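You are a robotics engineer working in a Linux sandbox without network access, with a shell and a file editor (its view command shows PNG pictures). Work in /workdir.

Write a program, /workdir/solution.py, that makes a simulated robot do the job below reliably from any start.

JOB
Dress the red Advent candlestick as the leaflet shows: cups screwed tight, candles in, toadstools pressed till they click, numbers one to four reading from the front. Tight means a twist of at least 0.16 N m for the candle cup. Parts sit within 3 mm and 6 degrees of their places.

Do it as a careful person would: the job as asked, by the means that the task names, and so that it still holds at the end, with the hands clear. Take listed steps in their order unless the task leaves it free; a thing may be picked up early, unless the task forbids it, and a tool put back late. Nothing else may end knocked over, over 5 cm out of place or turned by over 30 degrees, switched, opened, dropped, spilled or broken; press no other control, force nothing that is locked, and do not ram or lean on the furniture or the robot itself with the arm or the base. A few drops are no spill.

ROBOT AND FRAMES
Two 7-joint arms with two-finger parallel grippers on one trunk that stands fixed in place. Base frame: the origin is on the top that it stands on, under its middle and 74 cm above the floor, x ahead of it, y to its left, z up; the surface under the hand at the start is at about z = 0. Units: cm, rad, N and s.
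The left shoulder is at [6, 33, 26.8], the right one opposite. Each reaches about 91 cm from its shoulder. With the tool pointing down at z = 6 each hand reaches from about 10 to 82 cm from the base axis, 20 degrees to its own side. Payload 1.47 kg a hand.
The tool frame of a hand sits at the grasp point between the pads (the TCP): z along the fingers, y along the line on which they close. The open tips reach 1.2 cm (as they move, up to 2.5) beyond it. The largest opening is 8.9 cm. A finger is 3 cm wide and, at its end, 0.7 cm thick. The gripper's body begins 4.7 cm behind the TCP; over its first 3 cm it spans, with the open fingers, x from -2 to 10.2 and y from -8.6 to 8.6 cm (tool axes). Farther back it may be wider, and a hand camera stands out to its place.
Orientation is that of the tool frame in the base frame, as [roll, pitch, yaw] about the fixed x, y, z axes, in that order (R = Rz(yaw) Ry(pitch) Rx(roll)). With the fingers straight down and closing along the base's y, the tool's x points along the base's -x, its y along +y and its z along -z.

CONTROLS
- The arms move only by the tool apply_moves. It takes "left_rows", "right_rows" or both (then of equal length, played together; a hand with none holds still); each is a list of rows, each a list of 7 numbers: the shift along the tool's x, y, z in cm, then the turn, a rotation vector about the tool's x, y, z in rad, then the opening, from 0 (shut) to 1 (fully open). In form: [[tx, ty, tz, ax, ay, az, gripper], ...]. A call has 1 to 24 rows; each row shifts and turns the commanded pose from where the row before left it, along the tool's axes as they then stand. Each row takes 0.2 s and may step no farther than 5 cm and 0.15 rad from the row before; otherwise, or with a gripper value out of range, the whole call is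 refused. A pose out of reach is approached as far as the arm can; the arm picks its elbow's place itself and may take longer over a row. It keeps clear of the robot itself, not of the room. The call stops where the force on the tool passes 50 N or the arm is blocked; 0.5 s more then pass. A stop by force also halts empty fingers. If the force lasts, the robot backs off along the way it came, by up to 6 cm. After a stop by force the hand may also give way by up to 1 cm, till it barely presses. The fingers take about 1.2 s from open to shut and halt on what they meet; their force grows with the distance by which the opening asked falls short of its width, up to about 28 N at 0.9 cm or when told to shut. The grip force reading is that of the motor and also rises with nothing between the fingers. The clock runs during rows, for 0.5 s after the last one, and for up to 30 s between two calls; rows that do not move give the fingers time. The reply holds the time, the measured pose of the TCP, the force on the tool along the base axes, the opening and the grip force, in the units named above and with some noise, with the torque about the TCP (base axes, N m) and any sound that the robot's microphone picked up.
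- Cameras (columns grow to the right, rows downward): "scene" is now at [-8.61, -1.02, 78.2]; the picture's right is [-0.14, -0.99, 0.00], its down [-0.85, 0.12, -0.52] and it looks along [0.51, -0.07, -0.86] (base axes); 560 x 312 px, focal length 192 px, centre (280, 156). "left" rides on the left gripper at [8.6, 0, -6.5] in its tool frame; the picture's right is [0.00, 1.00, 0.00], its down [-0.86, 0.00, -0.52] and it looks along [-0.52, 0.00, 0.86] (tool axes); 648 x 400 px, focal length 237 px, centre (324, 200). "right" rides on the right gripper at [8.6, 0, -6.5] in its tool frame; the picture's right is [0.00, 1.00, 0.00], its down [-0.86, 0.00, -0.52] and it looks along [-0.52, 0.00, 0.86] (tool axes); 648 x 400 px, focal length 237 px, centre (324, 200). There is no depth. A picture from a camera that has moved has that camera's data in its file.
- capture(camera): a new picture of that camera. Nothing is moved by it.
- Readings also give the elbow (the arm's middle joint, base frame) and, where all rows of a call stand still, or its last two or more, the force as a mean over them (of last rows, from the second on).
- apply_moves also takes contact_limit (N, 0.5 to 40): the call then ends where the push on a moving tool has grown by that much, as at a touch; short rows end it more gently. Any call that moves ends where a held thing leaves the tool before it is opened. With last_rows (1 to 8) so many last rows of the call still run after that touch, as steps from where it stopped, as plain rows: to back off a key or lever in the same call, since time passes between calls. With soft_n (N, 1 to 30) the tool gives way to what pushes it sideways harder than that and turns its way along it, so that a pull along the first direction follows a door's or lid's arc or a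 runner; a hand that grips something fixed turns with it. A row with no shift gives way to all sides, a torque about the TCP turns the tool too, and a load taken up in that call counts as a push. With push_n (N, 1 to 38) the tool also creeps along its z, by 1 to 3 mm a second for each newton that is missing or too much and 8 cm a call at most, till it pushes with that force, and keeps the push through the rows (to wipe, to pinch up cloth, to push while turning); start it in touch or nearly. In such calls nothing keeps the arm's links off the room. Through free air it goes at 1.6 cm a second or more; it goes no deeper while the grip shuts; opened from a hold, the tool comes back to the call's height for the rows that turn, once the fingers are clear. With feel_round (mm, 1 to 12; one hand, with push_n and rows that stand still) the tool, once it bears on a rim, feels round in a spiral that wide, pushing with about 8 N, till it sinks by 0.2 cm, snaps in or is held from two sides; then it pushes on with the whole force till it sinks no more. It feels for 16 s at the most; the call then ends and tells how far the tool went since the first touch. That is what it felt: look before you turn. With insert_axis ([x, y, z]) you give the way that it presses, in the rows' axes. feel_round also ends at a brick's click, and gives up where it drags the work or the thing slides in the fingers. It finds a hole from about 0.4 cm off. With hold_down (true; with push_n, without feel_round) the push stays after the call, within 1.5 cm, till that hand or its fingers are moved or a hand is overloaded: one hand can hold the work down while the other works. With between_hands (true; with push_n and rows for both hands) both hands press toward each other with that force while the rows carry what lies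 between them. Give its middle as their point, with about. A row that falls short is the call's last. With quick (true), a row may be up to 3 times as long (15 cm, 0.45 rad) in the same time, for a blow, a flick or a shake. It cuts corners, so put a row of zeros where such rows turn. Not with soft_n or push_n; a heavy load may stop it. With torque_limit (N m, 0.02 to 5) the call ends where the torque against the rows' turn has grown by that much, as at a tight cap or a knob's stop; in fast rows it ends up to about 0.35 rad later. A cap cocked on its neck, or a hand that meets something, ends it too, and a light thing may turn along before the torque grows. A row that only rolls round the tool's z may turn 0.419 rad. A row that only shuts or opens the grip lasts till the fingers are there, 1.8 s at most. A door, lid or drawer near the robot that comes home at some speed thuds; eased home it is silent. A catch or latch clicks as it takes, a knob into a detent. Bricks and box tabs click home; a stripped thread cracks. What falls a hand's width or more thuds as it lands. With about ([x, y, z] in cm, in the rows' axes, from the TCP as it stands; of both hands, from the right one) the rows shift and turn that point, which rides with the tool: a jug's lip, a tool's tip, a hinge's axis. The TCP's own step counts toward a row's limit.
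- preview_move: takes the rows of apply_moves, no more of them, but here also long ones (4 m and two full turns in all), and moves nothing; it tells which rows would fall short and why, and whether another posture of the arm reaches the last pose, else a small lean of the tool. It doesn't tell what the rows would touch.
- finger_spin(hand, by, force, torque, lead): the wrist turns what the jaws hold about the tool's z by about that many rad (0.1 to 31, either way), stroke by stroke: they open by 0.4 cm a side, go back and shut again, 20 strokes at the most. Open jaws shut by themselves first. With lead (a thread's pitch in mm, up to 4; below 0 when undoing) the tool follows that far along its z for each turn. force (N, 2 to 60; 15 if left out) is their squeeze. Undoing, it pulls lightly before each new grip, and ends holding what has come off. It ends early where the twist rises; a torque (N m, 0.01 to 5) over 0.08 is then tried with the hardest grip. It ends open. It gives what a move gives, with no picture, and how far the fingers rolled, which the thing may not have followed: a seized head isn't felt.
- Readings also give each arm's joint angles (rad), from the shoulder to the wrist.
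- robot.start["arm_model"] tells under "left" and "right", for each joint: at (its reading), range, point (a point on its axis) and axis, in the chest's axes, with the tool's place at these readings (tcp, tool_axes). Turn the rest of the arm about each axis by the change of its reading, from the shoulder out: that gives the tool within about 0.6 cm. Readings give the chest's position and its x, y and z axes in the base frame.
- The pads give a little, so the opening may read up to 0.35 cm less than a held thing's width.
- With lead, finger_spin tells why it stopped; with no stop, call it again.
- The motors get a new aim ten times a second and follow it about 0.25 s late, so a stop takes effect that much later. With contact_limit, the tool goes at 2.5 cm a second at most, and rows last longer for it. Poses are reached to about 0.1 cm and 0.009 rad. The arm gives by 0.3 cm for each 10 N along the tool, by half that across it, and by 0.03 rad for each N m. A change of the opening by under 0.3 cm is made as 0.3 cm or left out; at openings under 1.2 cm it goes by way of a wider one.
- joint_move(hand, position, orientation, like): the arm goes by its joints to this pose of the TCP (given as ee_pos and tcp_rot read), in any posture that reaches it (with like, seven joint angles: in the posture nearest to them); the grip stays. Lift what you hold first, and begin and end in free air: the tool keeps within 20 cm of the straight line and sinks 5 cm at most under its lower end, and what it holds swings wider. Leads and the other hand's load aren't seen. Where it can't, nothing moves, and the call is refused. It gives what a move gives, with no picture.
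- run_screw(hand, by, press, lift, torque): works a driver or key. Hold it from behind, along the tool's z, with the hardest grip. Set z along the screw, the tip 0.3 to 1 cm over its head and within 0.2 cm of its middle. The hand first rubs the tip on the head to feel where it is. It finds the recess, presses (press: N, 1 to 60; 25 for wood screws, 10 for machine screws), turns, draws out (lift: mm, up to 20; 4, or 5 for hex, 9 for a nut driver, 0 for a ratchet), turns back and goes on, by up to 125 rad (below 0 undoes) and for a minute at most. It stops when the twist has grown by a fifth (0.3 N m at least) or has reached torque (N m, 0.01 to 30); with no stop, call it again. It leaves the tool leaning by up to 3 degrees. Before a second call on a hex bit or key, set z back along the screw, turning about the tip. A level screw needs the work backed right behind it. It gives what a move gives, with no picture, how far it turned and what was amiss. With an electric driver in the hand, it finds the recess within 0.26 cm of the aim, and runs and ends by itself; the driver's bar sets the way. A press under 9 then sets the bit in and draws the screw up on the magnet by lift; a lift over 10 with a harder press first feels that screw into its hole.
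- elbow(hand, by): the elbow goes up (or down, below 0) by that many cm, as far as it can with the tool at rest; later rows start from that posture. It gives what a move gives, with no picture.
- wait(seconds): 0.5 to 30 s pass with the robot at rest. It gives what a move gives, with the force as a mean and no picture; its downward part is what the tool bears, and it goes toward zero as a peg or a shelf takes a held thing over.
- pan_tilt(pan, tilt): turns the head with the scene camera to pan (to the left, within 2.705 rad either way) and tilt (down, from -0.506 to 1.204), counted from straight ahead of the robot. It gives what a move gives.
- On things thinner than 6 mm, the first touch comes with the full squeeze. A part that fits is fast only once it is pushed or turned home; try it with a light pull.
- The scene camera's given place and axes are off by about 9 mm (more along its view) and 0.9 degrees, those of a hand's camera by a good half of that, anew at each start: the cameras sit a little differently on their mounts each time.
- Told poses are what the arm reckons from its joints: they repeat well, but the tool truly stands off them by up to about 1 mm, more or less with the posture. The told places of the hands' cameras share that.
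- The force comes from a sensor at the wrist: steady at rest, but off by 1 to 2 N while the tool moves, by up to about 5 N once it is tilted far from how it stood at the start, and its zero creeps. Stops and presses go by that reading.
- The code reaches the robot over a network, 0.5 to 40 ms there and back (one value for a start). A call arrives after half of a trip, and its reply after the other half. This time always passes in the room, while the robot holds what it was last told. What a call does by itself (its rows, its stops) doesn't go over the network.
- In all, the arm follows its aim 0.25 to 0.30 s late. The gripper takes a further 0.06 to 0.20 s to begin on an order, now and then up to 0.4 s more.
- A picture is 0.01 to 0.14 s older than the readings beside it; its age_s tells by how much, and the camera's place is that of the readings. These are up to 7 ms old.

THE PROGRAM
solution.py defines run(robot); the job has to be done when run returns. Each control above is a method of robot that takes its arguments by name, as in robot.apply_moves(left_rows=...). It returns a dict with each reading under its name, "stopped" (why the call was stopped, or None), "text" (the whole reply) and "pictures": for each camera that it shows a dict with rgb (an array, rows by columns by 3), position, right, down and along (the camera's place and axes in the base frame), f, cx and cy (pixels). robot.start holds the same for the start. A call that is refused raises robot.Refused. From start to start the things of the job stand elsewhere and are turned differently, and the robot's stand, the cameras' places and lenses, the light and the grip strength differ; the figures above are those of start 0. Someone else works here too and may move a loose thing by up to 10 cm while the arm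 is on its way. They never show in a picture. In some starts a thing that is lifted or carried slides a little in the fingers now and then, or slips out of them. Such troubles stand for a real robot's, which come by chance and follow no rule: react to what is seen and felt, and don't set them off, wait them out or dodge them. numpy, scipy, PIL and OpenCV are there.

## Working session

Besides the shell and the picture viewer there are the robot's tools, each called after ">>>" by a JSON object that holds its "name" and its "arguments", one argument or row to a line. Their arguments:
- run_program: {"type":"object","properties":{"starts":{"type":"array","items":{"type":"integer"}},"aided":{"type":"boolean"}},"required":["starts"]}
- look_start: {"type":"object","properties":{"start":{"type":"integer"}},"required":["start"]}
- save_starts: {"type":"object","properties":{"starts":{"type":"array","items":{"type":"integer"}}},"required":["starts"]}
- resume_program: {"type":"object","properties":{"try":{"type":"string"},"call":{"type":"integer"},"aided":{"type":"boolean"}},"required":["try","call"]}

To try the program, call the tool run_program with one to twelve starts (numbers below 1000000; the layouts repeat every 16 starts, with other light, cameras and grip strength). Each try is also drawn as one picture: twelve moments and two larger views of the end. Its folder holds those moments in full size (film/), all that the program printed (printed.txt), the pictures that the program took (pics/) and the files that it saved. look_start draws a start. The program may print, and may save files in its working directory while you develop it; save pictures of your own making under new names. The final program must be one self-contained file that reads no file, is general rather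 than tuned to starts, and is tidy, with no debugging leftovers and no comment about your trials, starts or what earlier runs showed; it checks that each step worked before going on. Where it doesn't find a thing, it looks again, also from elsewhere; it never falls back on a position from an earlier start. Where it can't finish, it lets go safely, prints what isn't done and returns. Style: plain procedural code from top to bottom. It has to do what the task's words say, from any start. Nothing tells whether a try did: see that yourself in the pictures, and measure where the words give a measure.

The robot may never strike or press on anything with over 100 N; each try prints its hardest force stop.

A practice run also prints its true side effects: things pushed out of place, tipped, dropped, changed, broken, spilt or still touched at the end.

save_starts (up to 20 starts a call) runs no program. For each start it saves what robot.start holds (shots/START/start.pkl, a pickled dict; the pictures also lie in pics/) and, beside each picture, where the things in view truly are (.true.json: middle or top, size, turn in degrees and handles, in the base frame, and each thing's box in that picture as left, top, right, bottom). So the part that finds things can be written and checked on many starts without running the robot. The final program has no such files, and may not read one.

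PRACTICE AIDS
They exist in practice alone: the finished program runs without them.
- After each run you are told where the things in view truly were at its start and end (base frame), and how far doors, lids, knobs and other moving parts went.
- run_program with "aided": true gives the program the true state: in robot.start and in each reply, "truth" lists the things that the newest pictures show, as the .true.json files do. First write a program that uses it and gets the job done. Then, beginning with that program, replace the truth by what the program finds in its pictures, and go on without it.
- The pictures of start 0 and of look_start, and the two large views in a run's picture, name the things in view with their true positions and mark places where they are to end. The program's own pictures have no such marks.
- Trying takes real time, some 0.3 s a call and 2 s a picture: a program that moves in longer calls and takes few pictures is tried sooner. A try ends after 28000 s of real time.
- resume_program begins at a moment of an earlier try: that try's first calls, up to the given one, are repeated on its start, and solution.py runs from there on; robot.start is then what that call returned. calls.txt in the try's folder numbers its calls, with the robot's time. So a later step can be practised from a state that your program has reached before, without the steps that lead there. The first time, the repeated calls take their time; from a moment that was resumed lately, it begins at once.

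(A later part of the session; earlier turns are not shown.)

View /workdir/v/a.png

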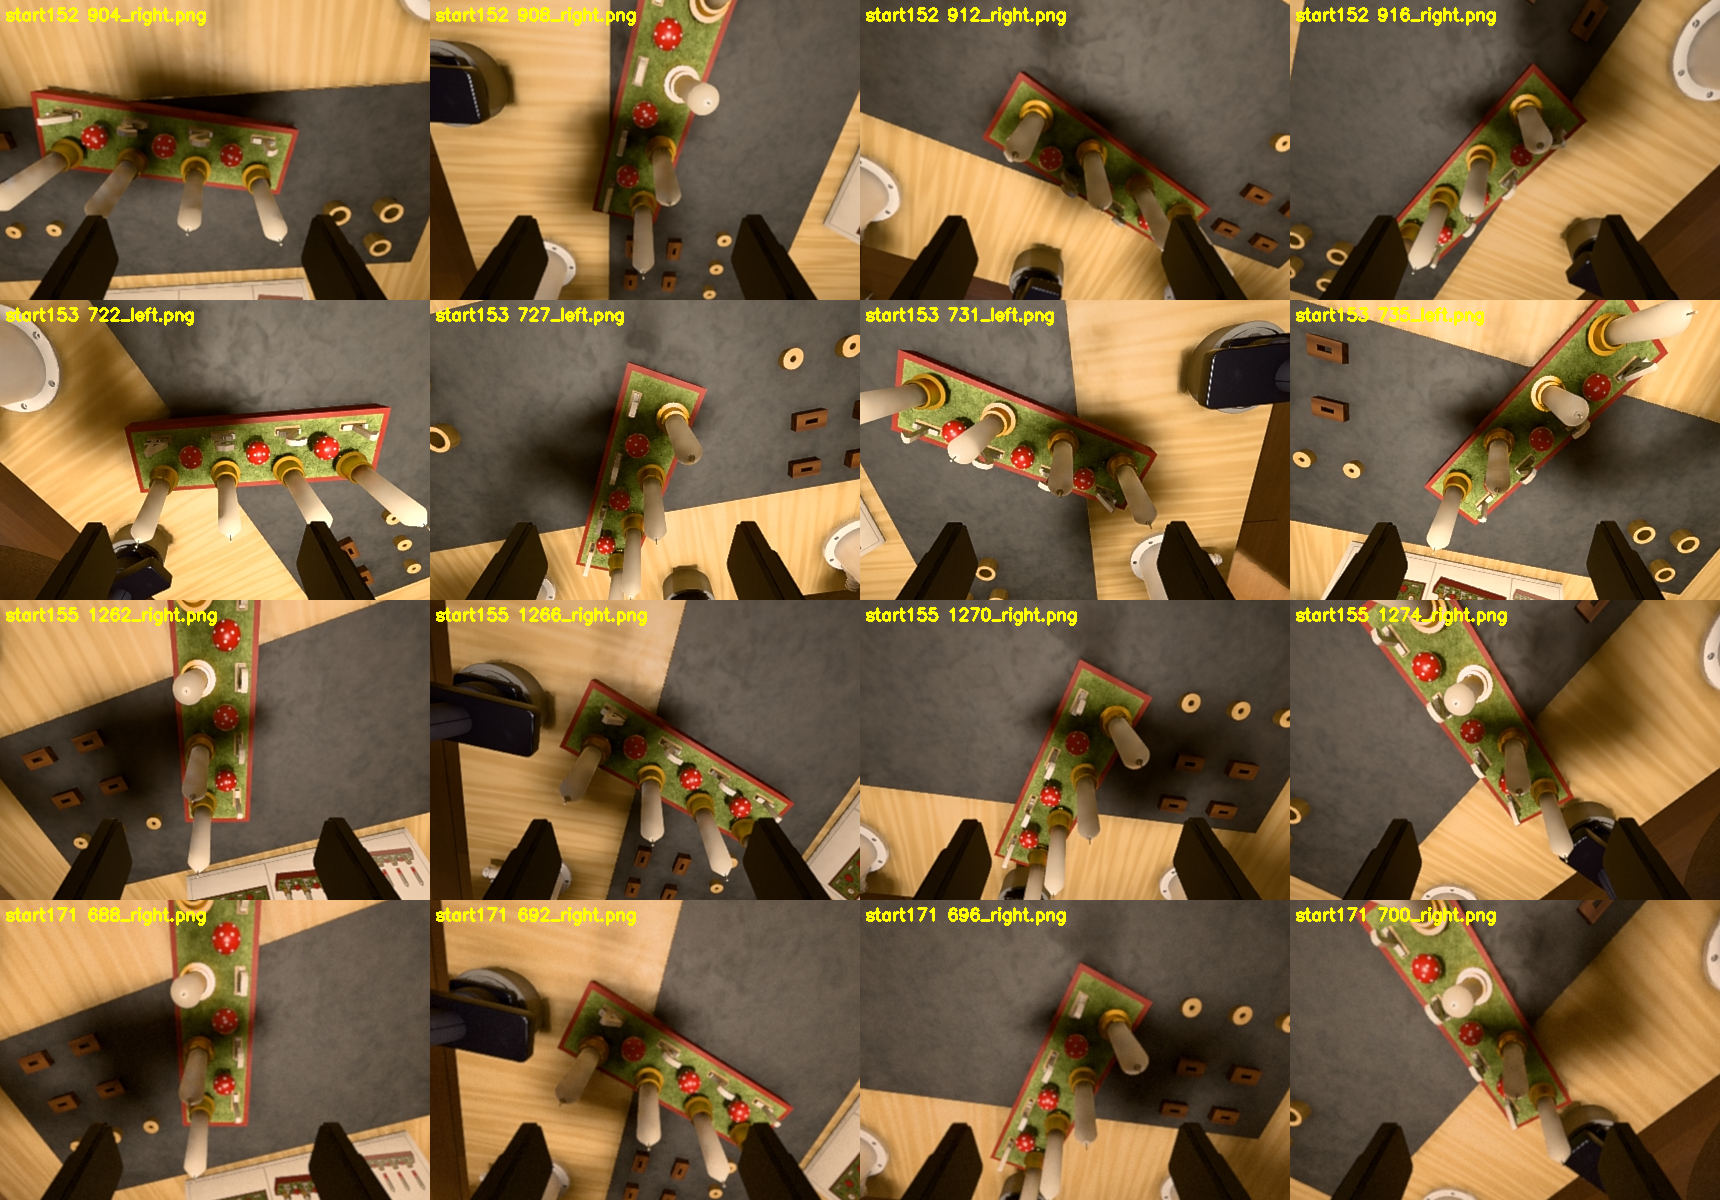

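```bash
cd /workdir && python - <<'E'
import cv2,numpy as np,glob
def sheet(name,items):
    ims=[]
    for r,n in items:
        f=glob.glob(f'/workdir/runs/04[67]_start{r}/pics/{n}_*.png')[0]; im=cv2.resize(cv2.imread(f),None,fx=.75,fy=.75,interpolation=cv2.INTER_AREA); cv2.putText(im,f'{r} {n}',(5,20),0,0.7,(0,255,255),2); ims.append(im)
    cv2.imwrite(f'/workdir/v/{name}.png',np.vstack([np.hstack(ims[i:i+4]) for i in range(0,len(ims),4)]))
sheet('f',[(155,353),(155,368),(155,459),(155,555),(155,666),(155,673),(155,857),(155,1045),(152,186),(152,205),(152,209),(152,221),(168,197),(168,217),(168,225),(170,157),(170,166),(168,545),(168,570),(153,388)])
sheet('g',[(152,368),(152,399),(152,451),(152,507),(152,600),(152,627),(168,379),(168,433),(168,488),(169,348),(171,345),(171,373),(140,387),(140,417),(141,467),(142,367),(145,382),(150,381),(148,426),(153,396)])
E
```

```text
(no output)
```

View /workdir/v/f.png

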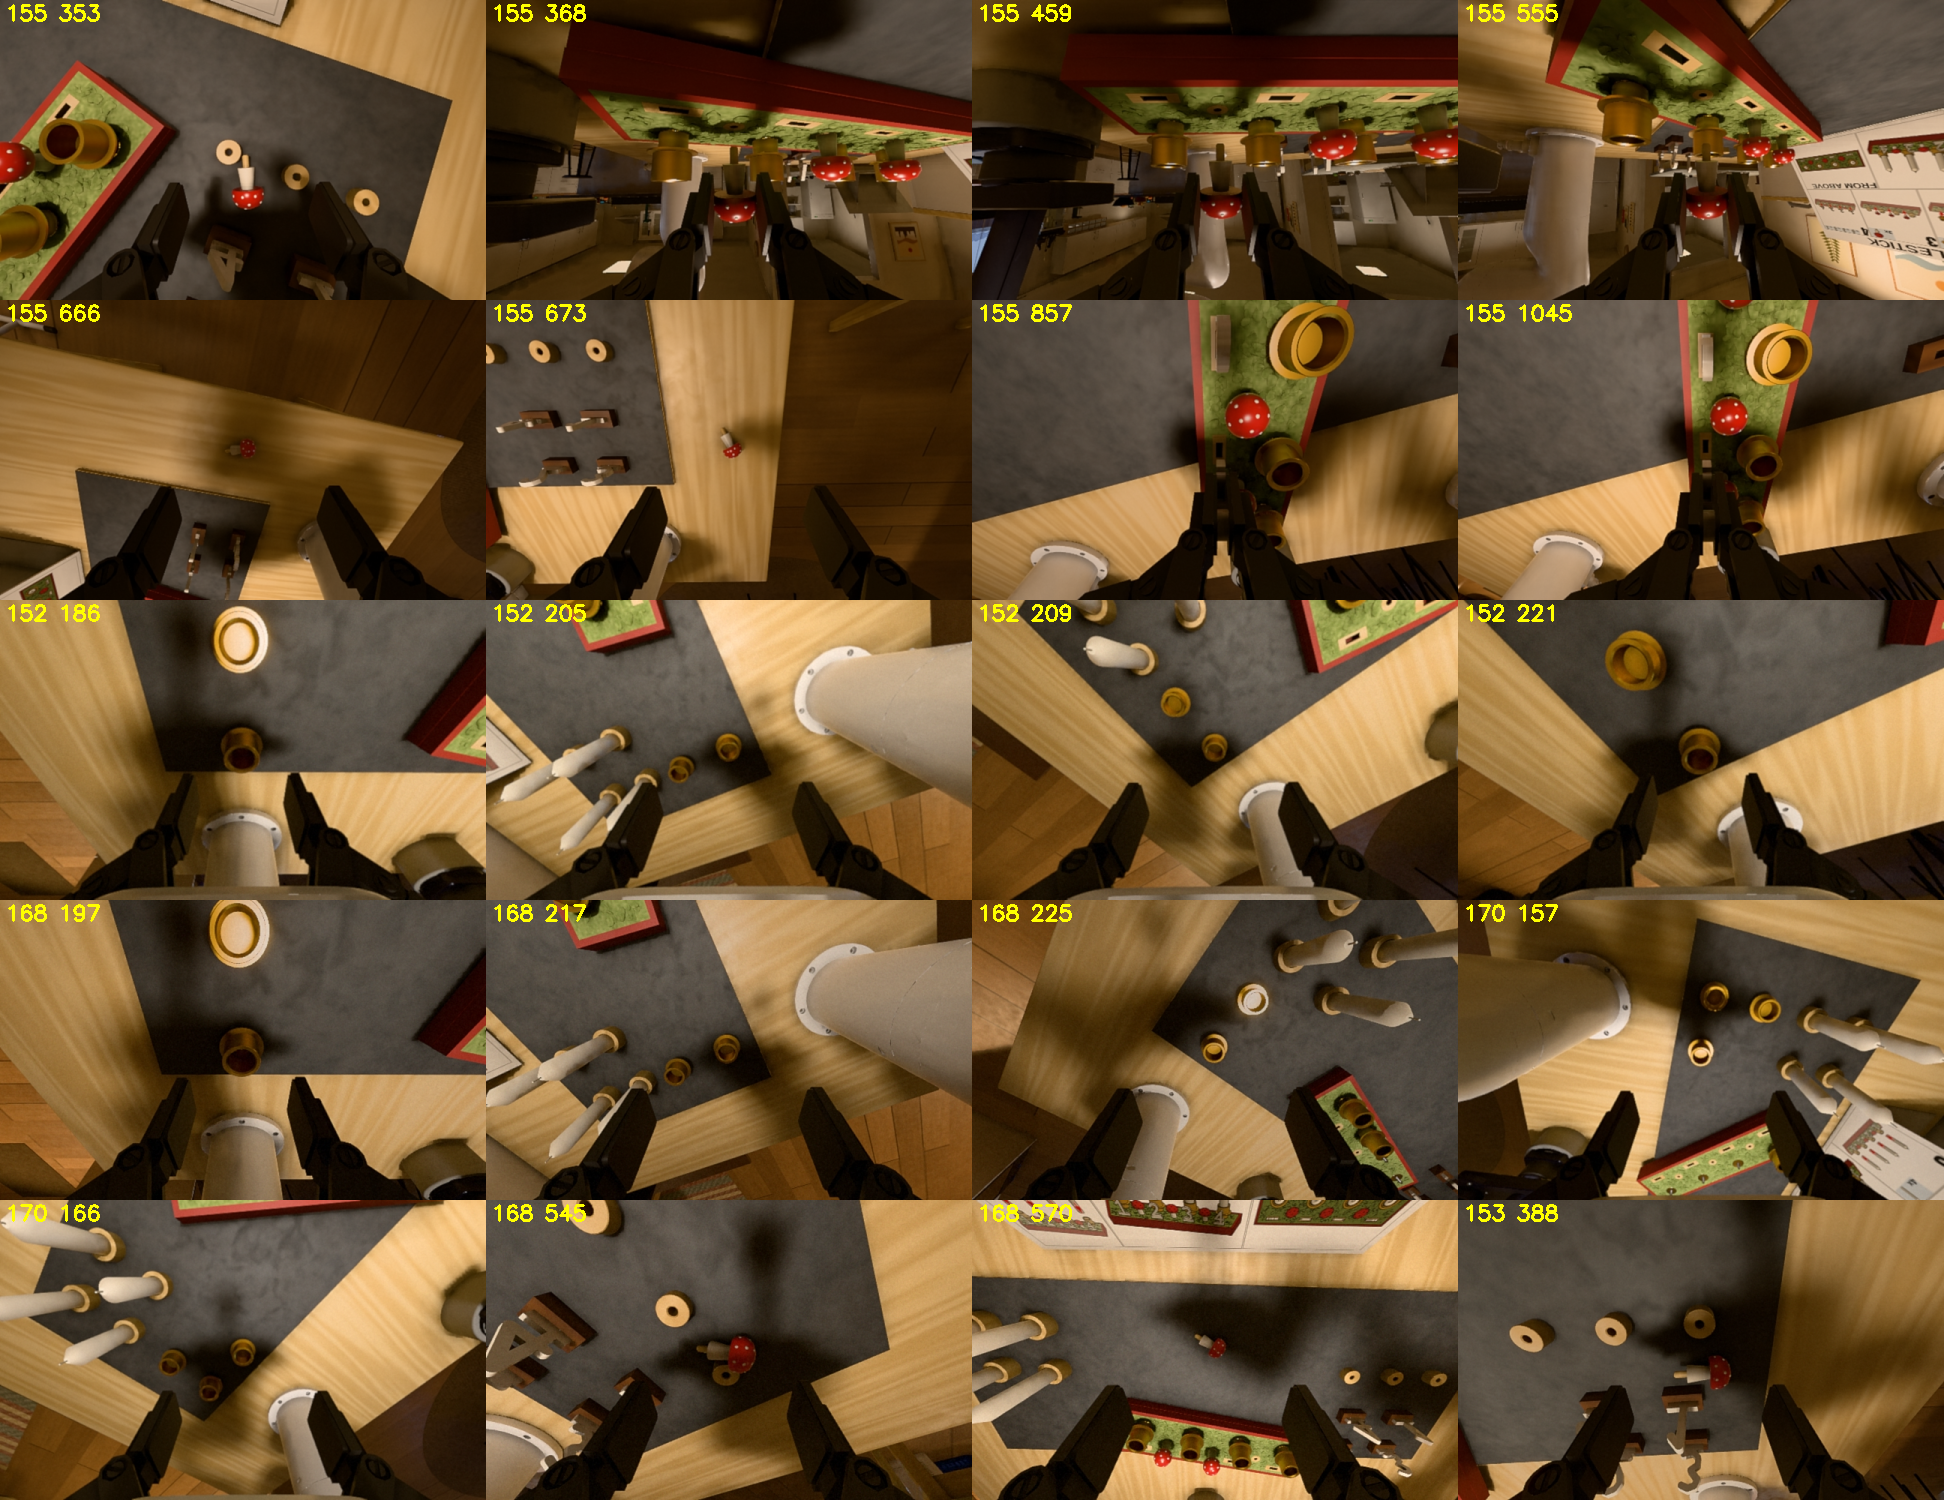

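View /workdir/v/g.png

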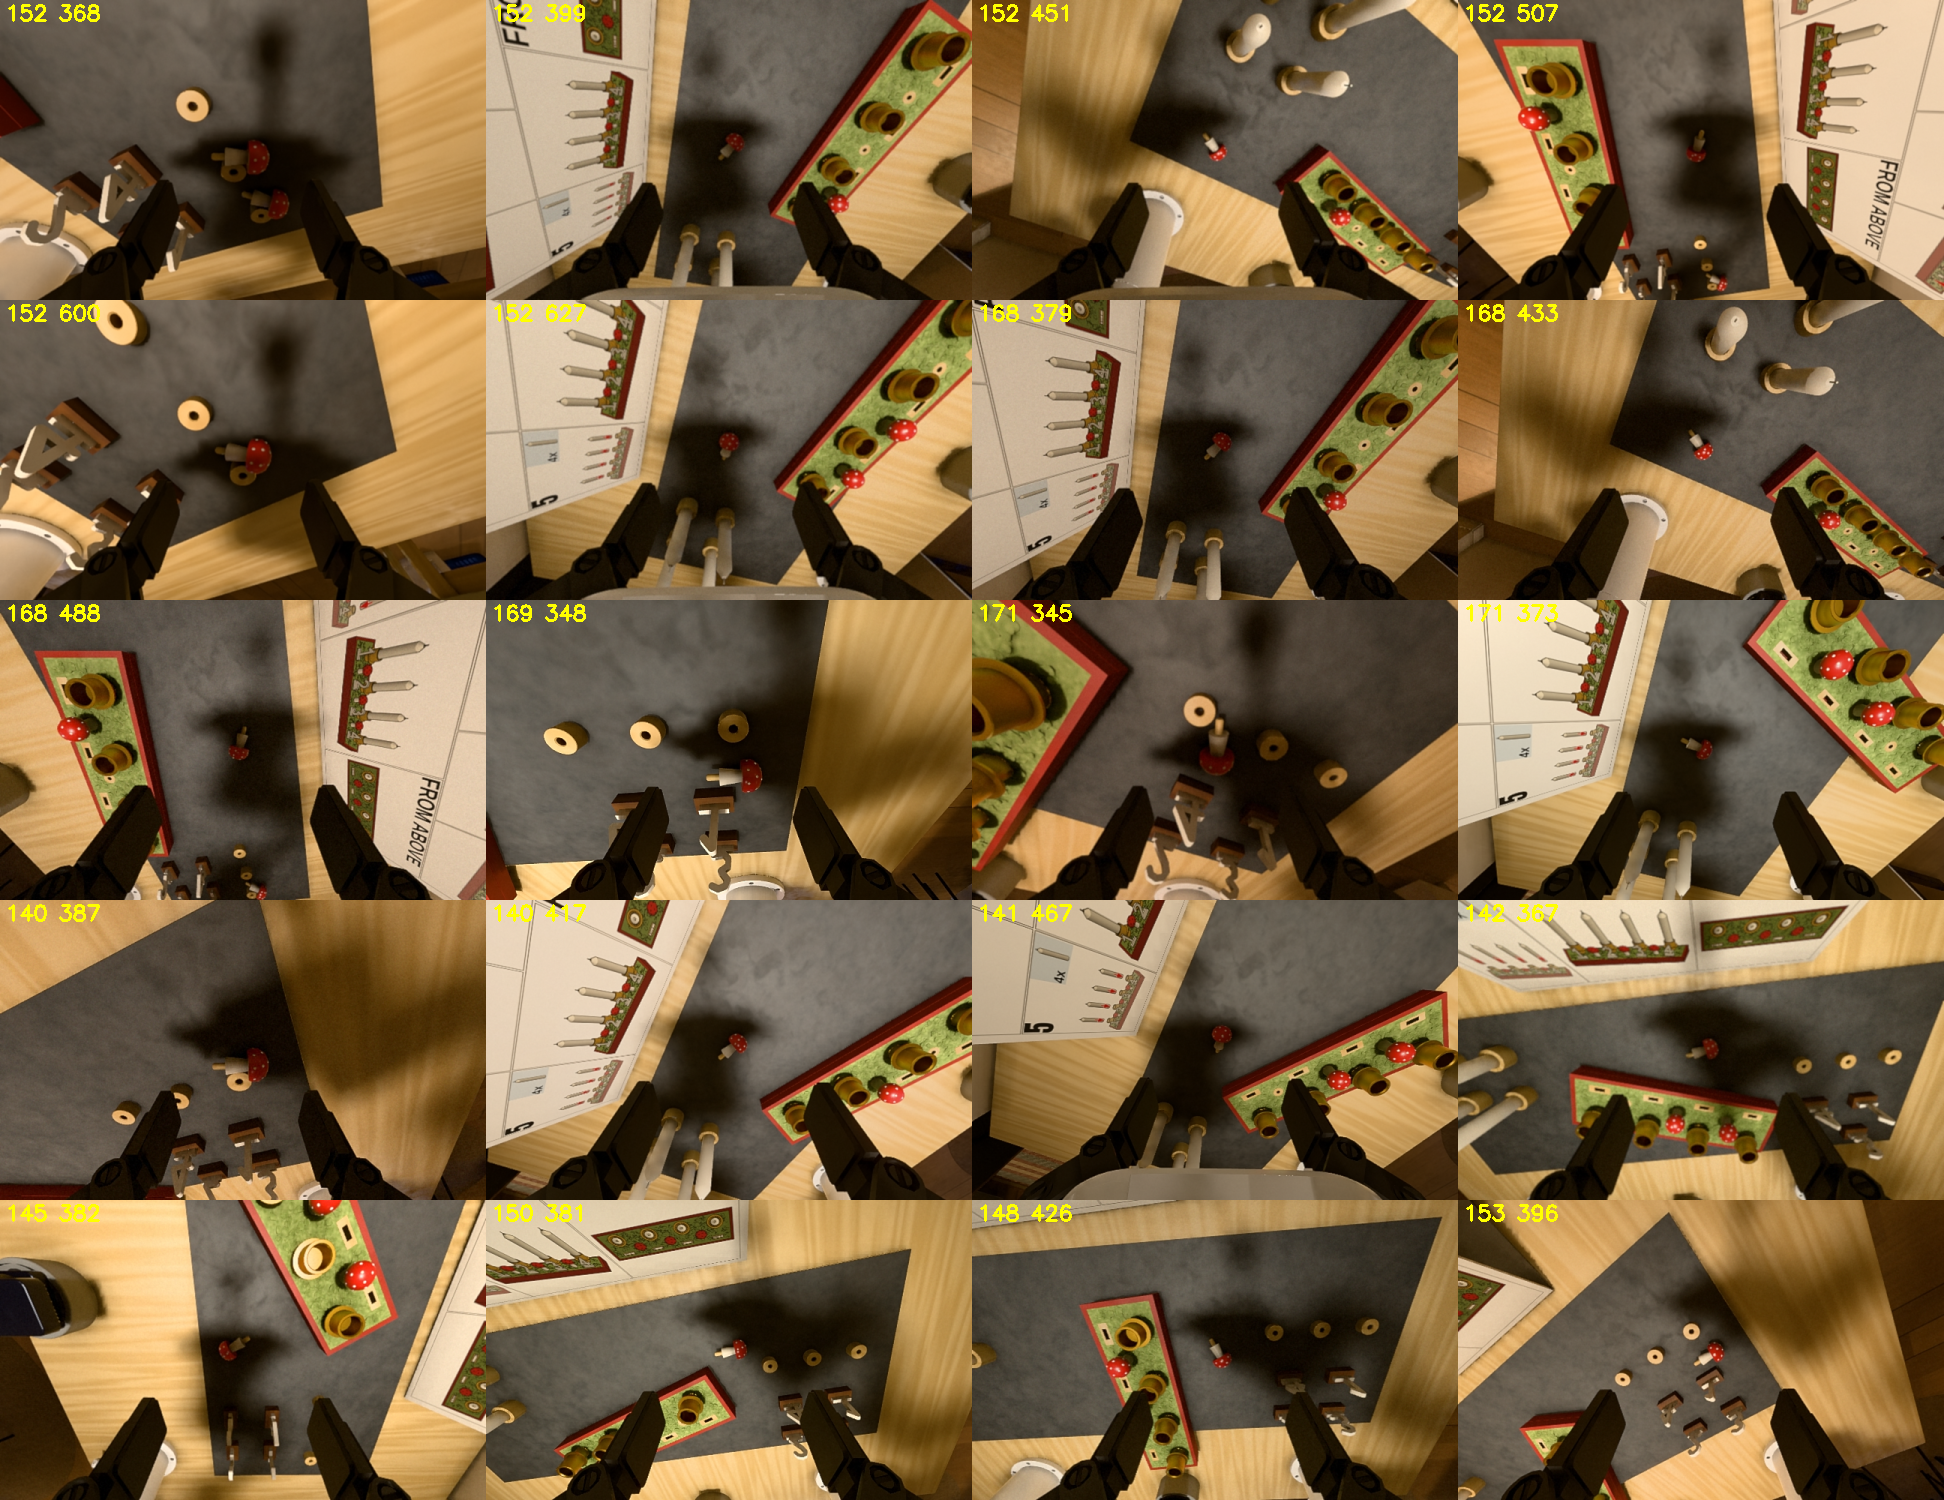

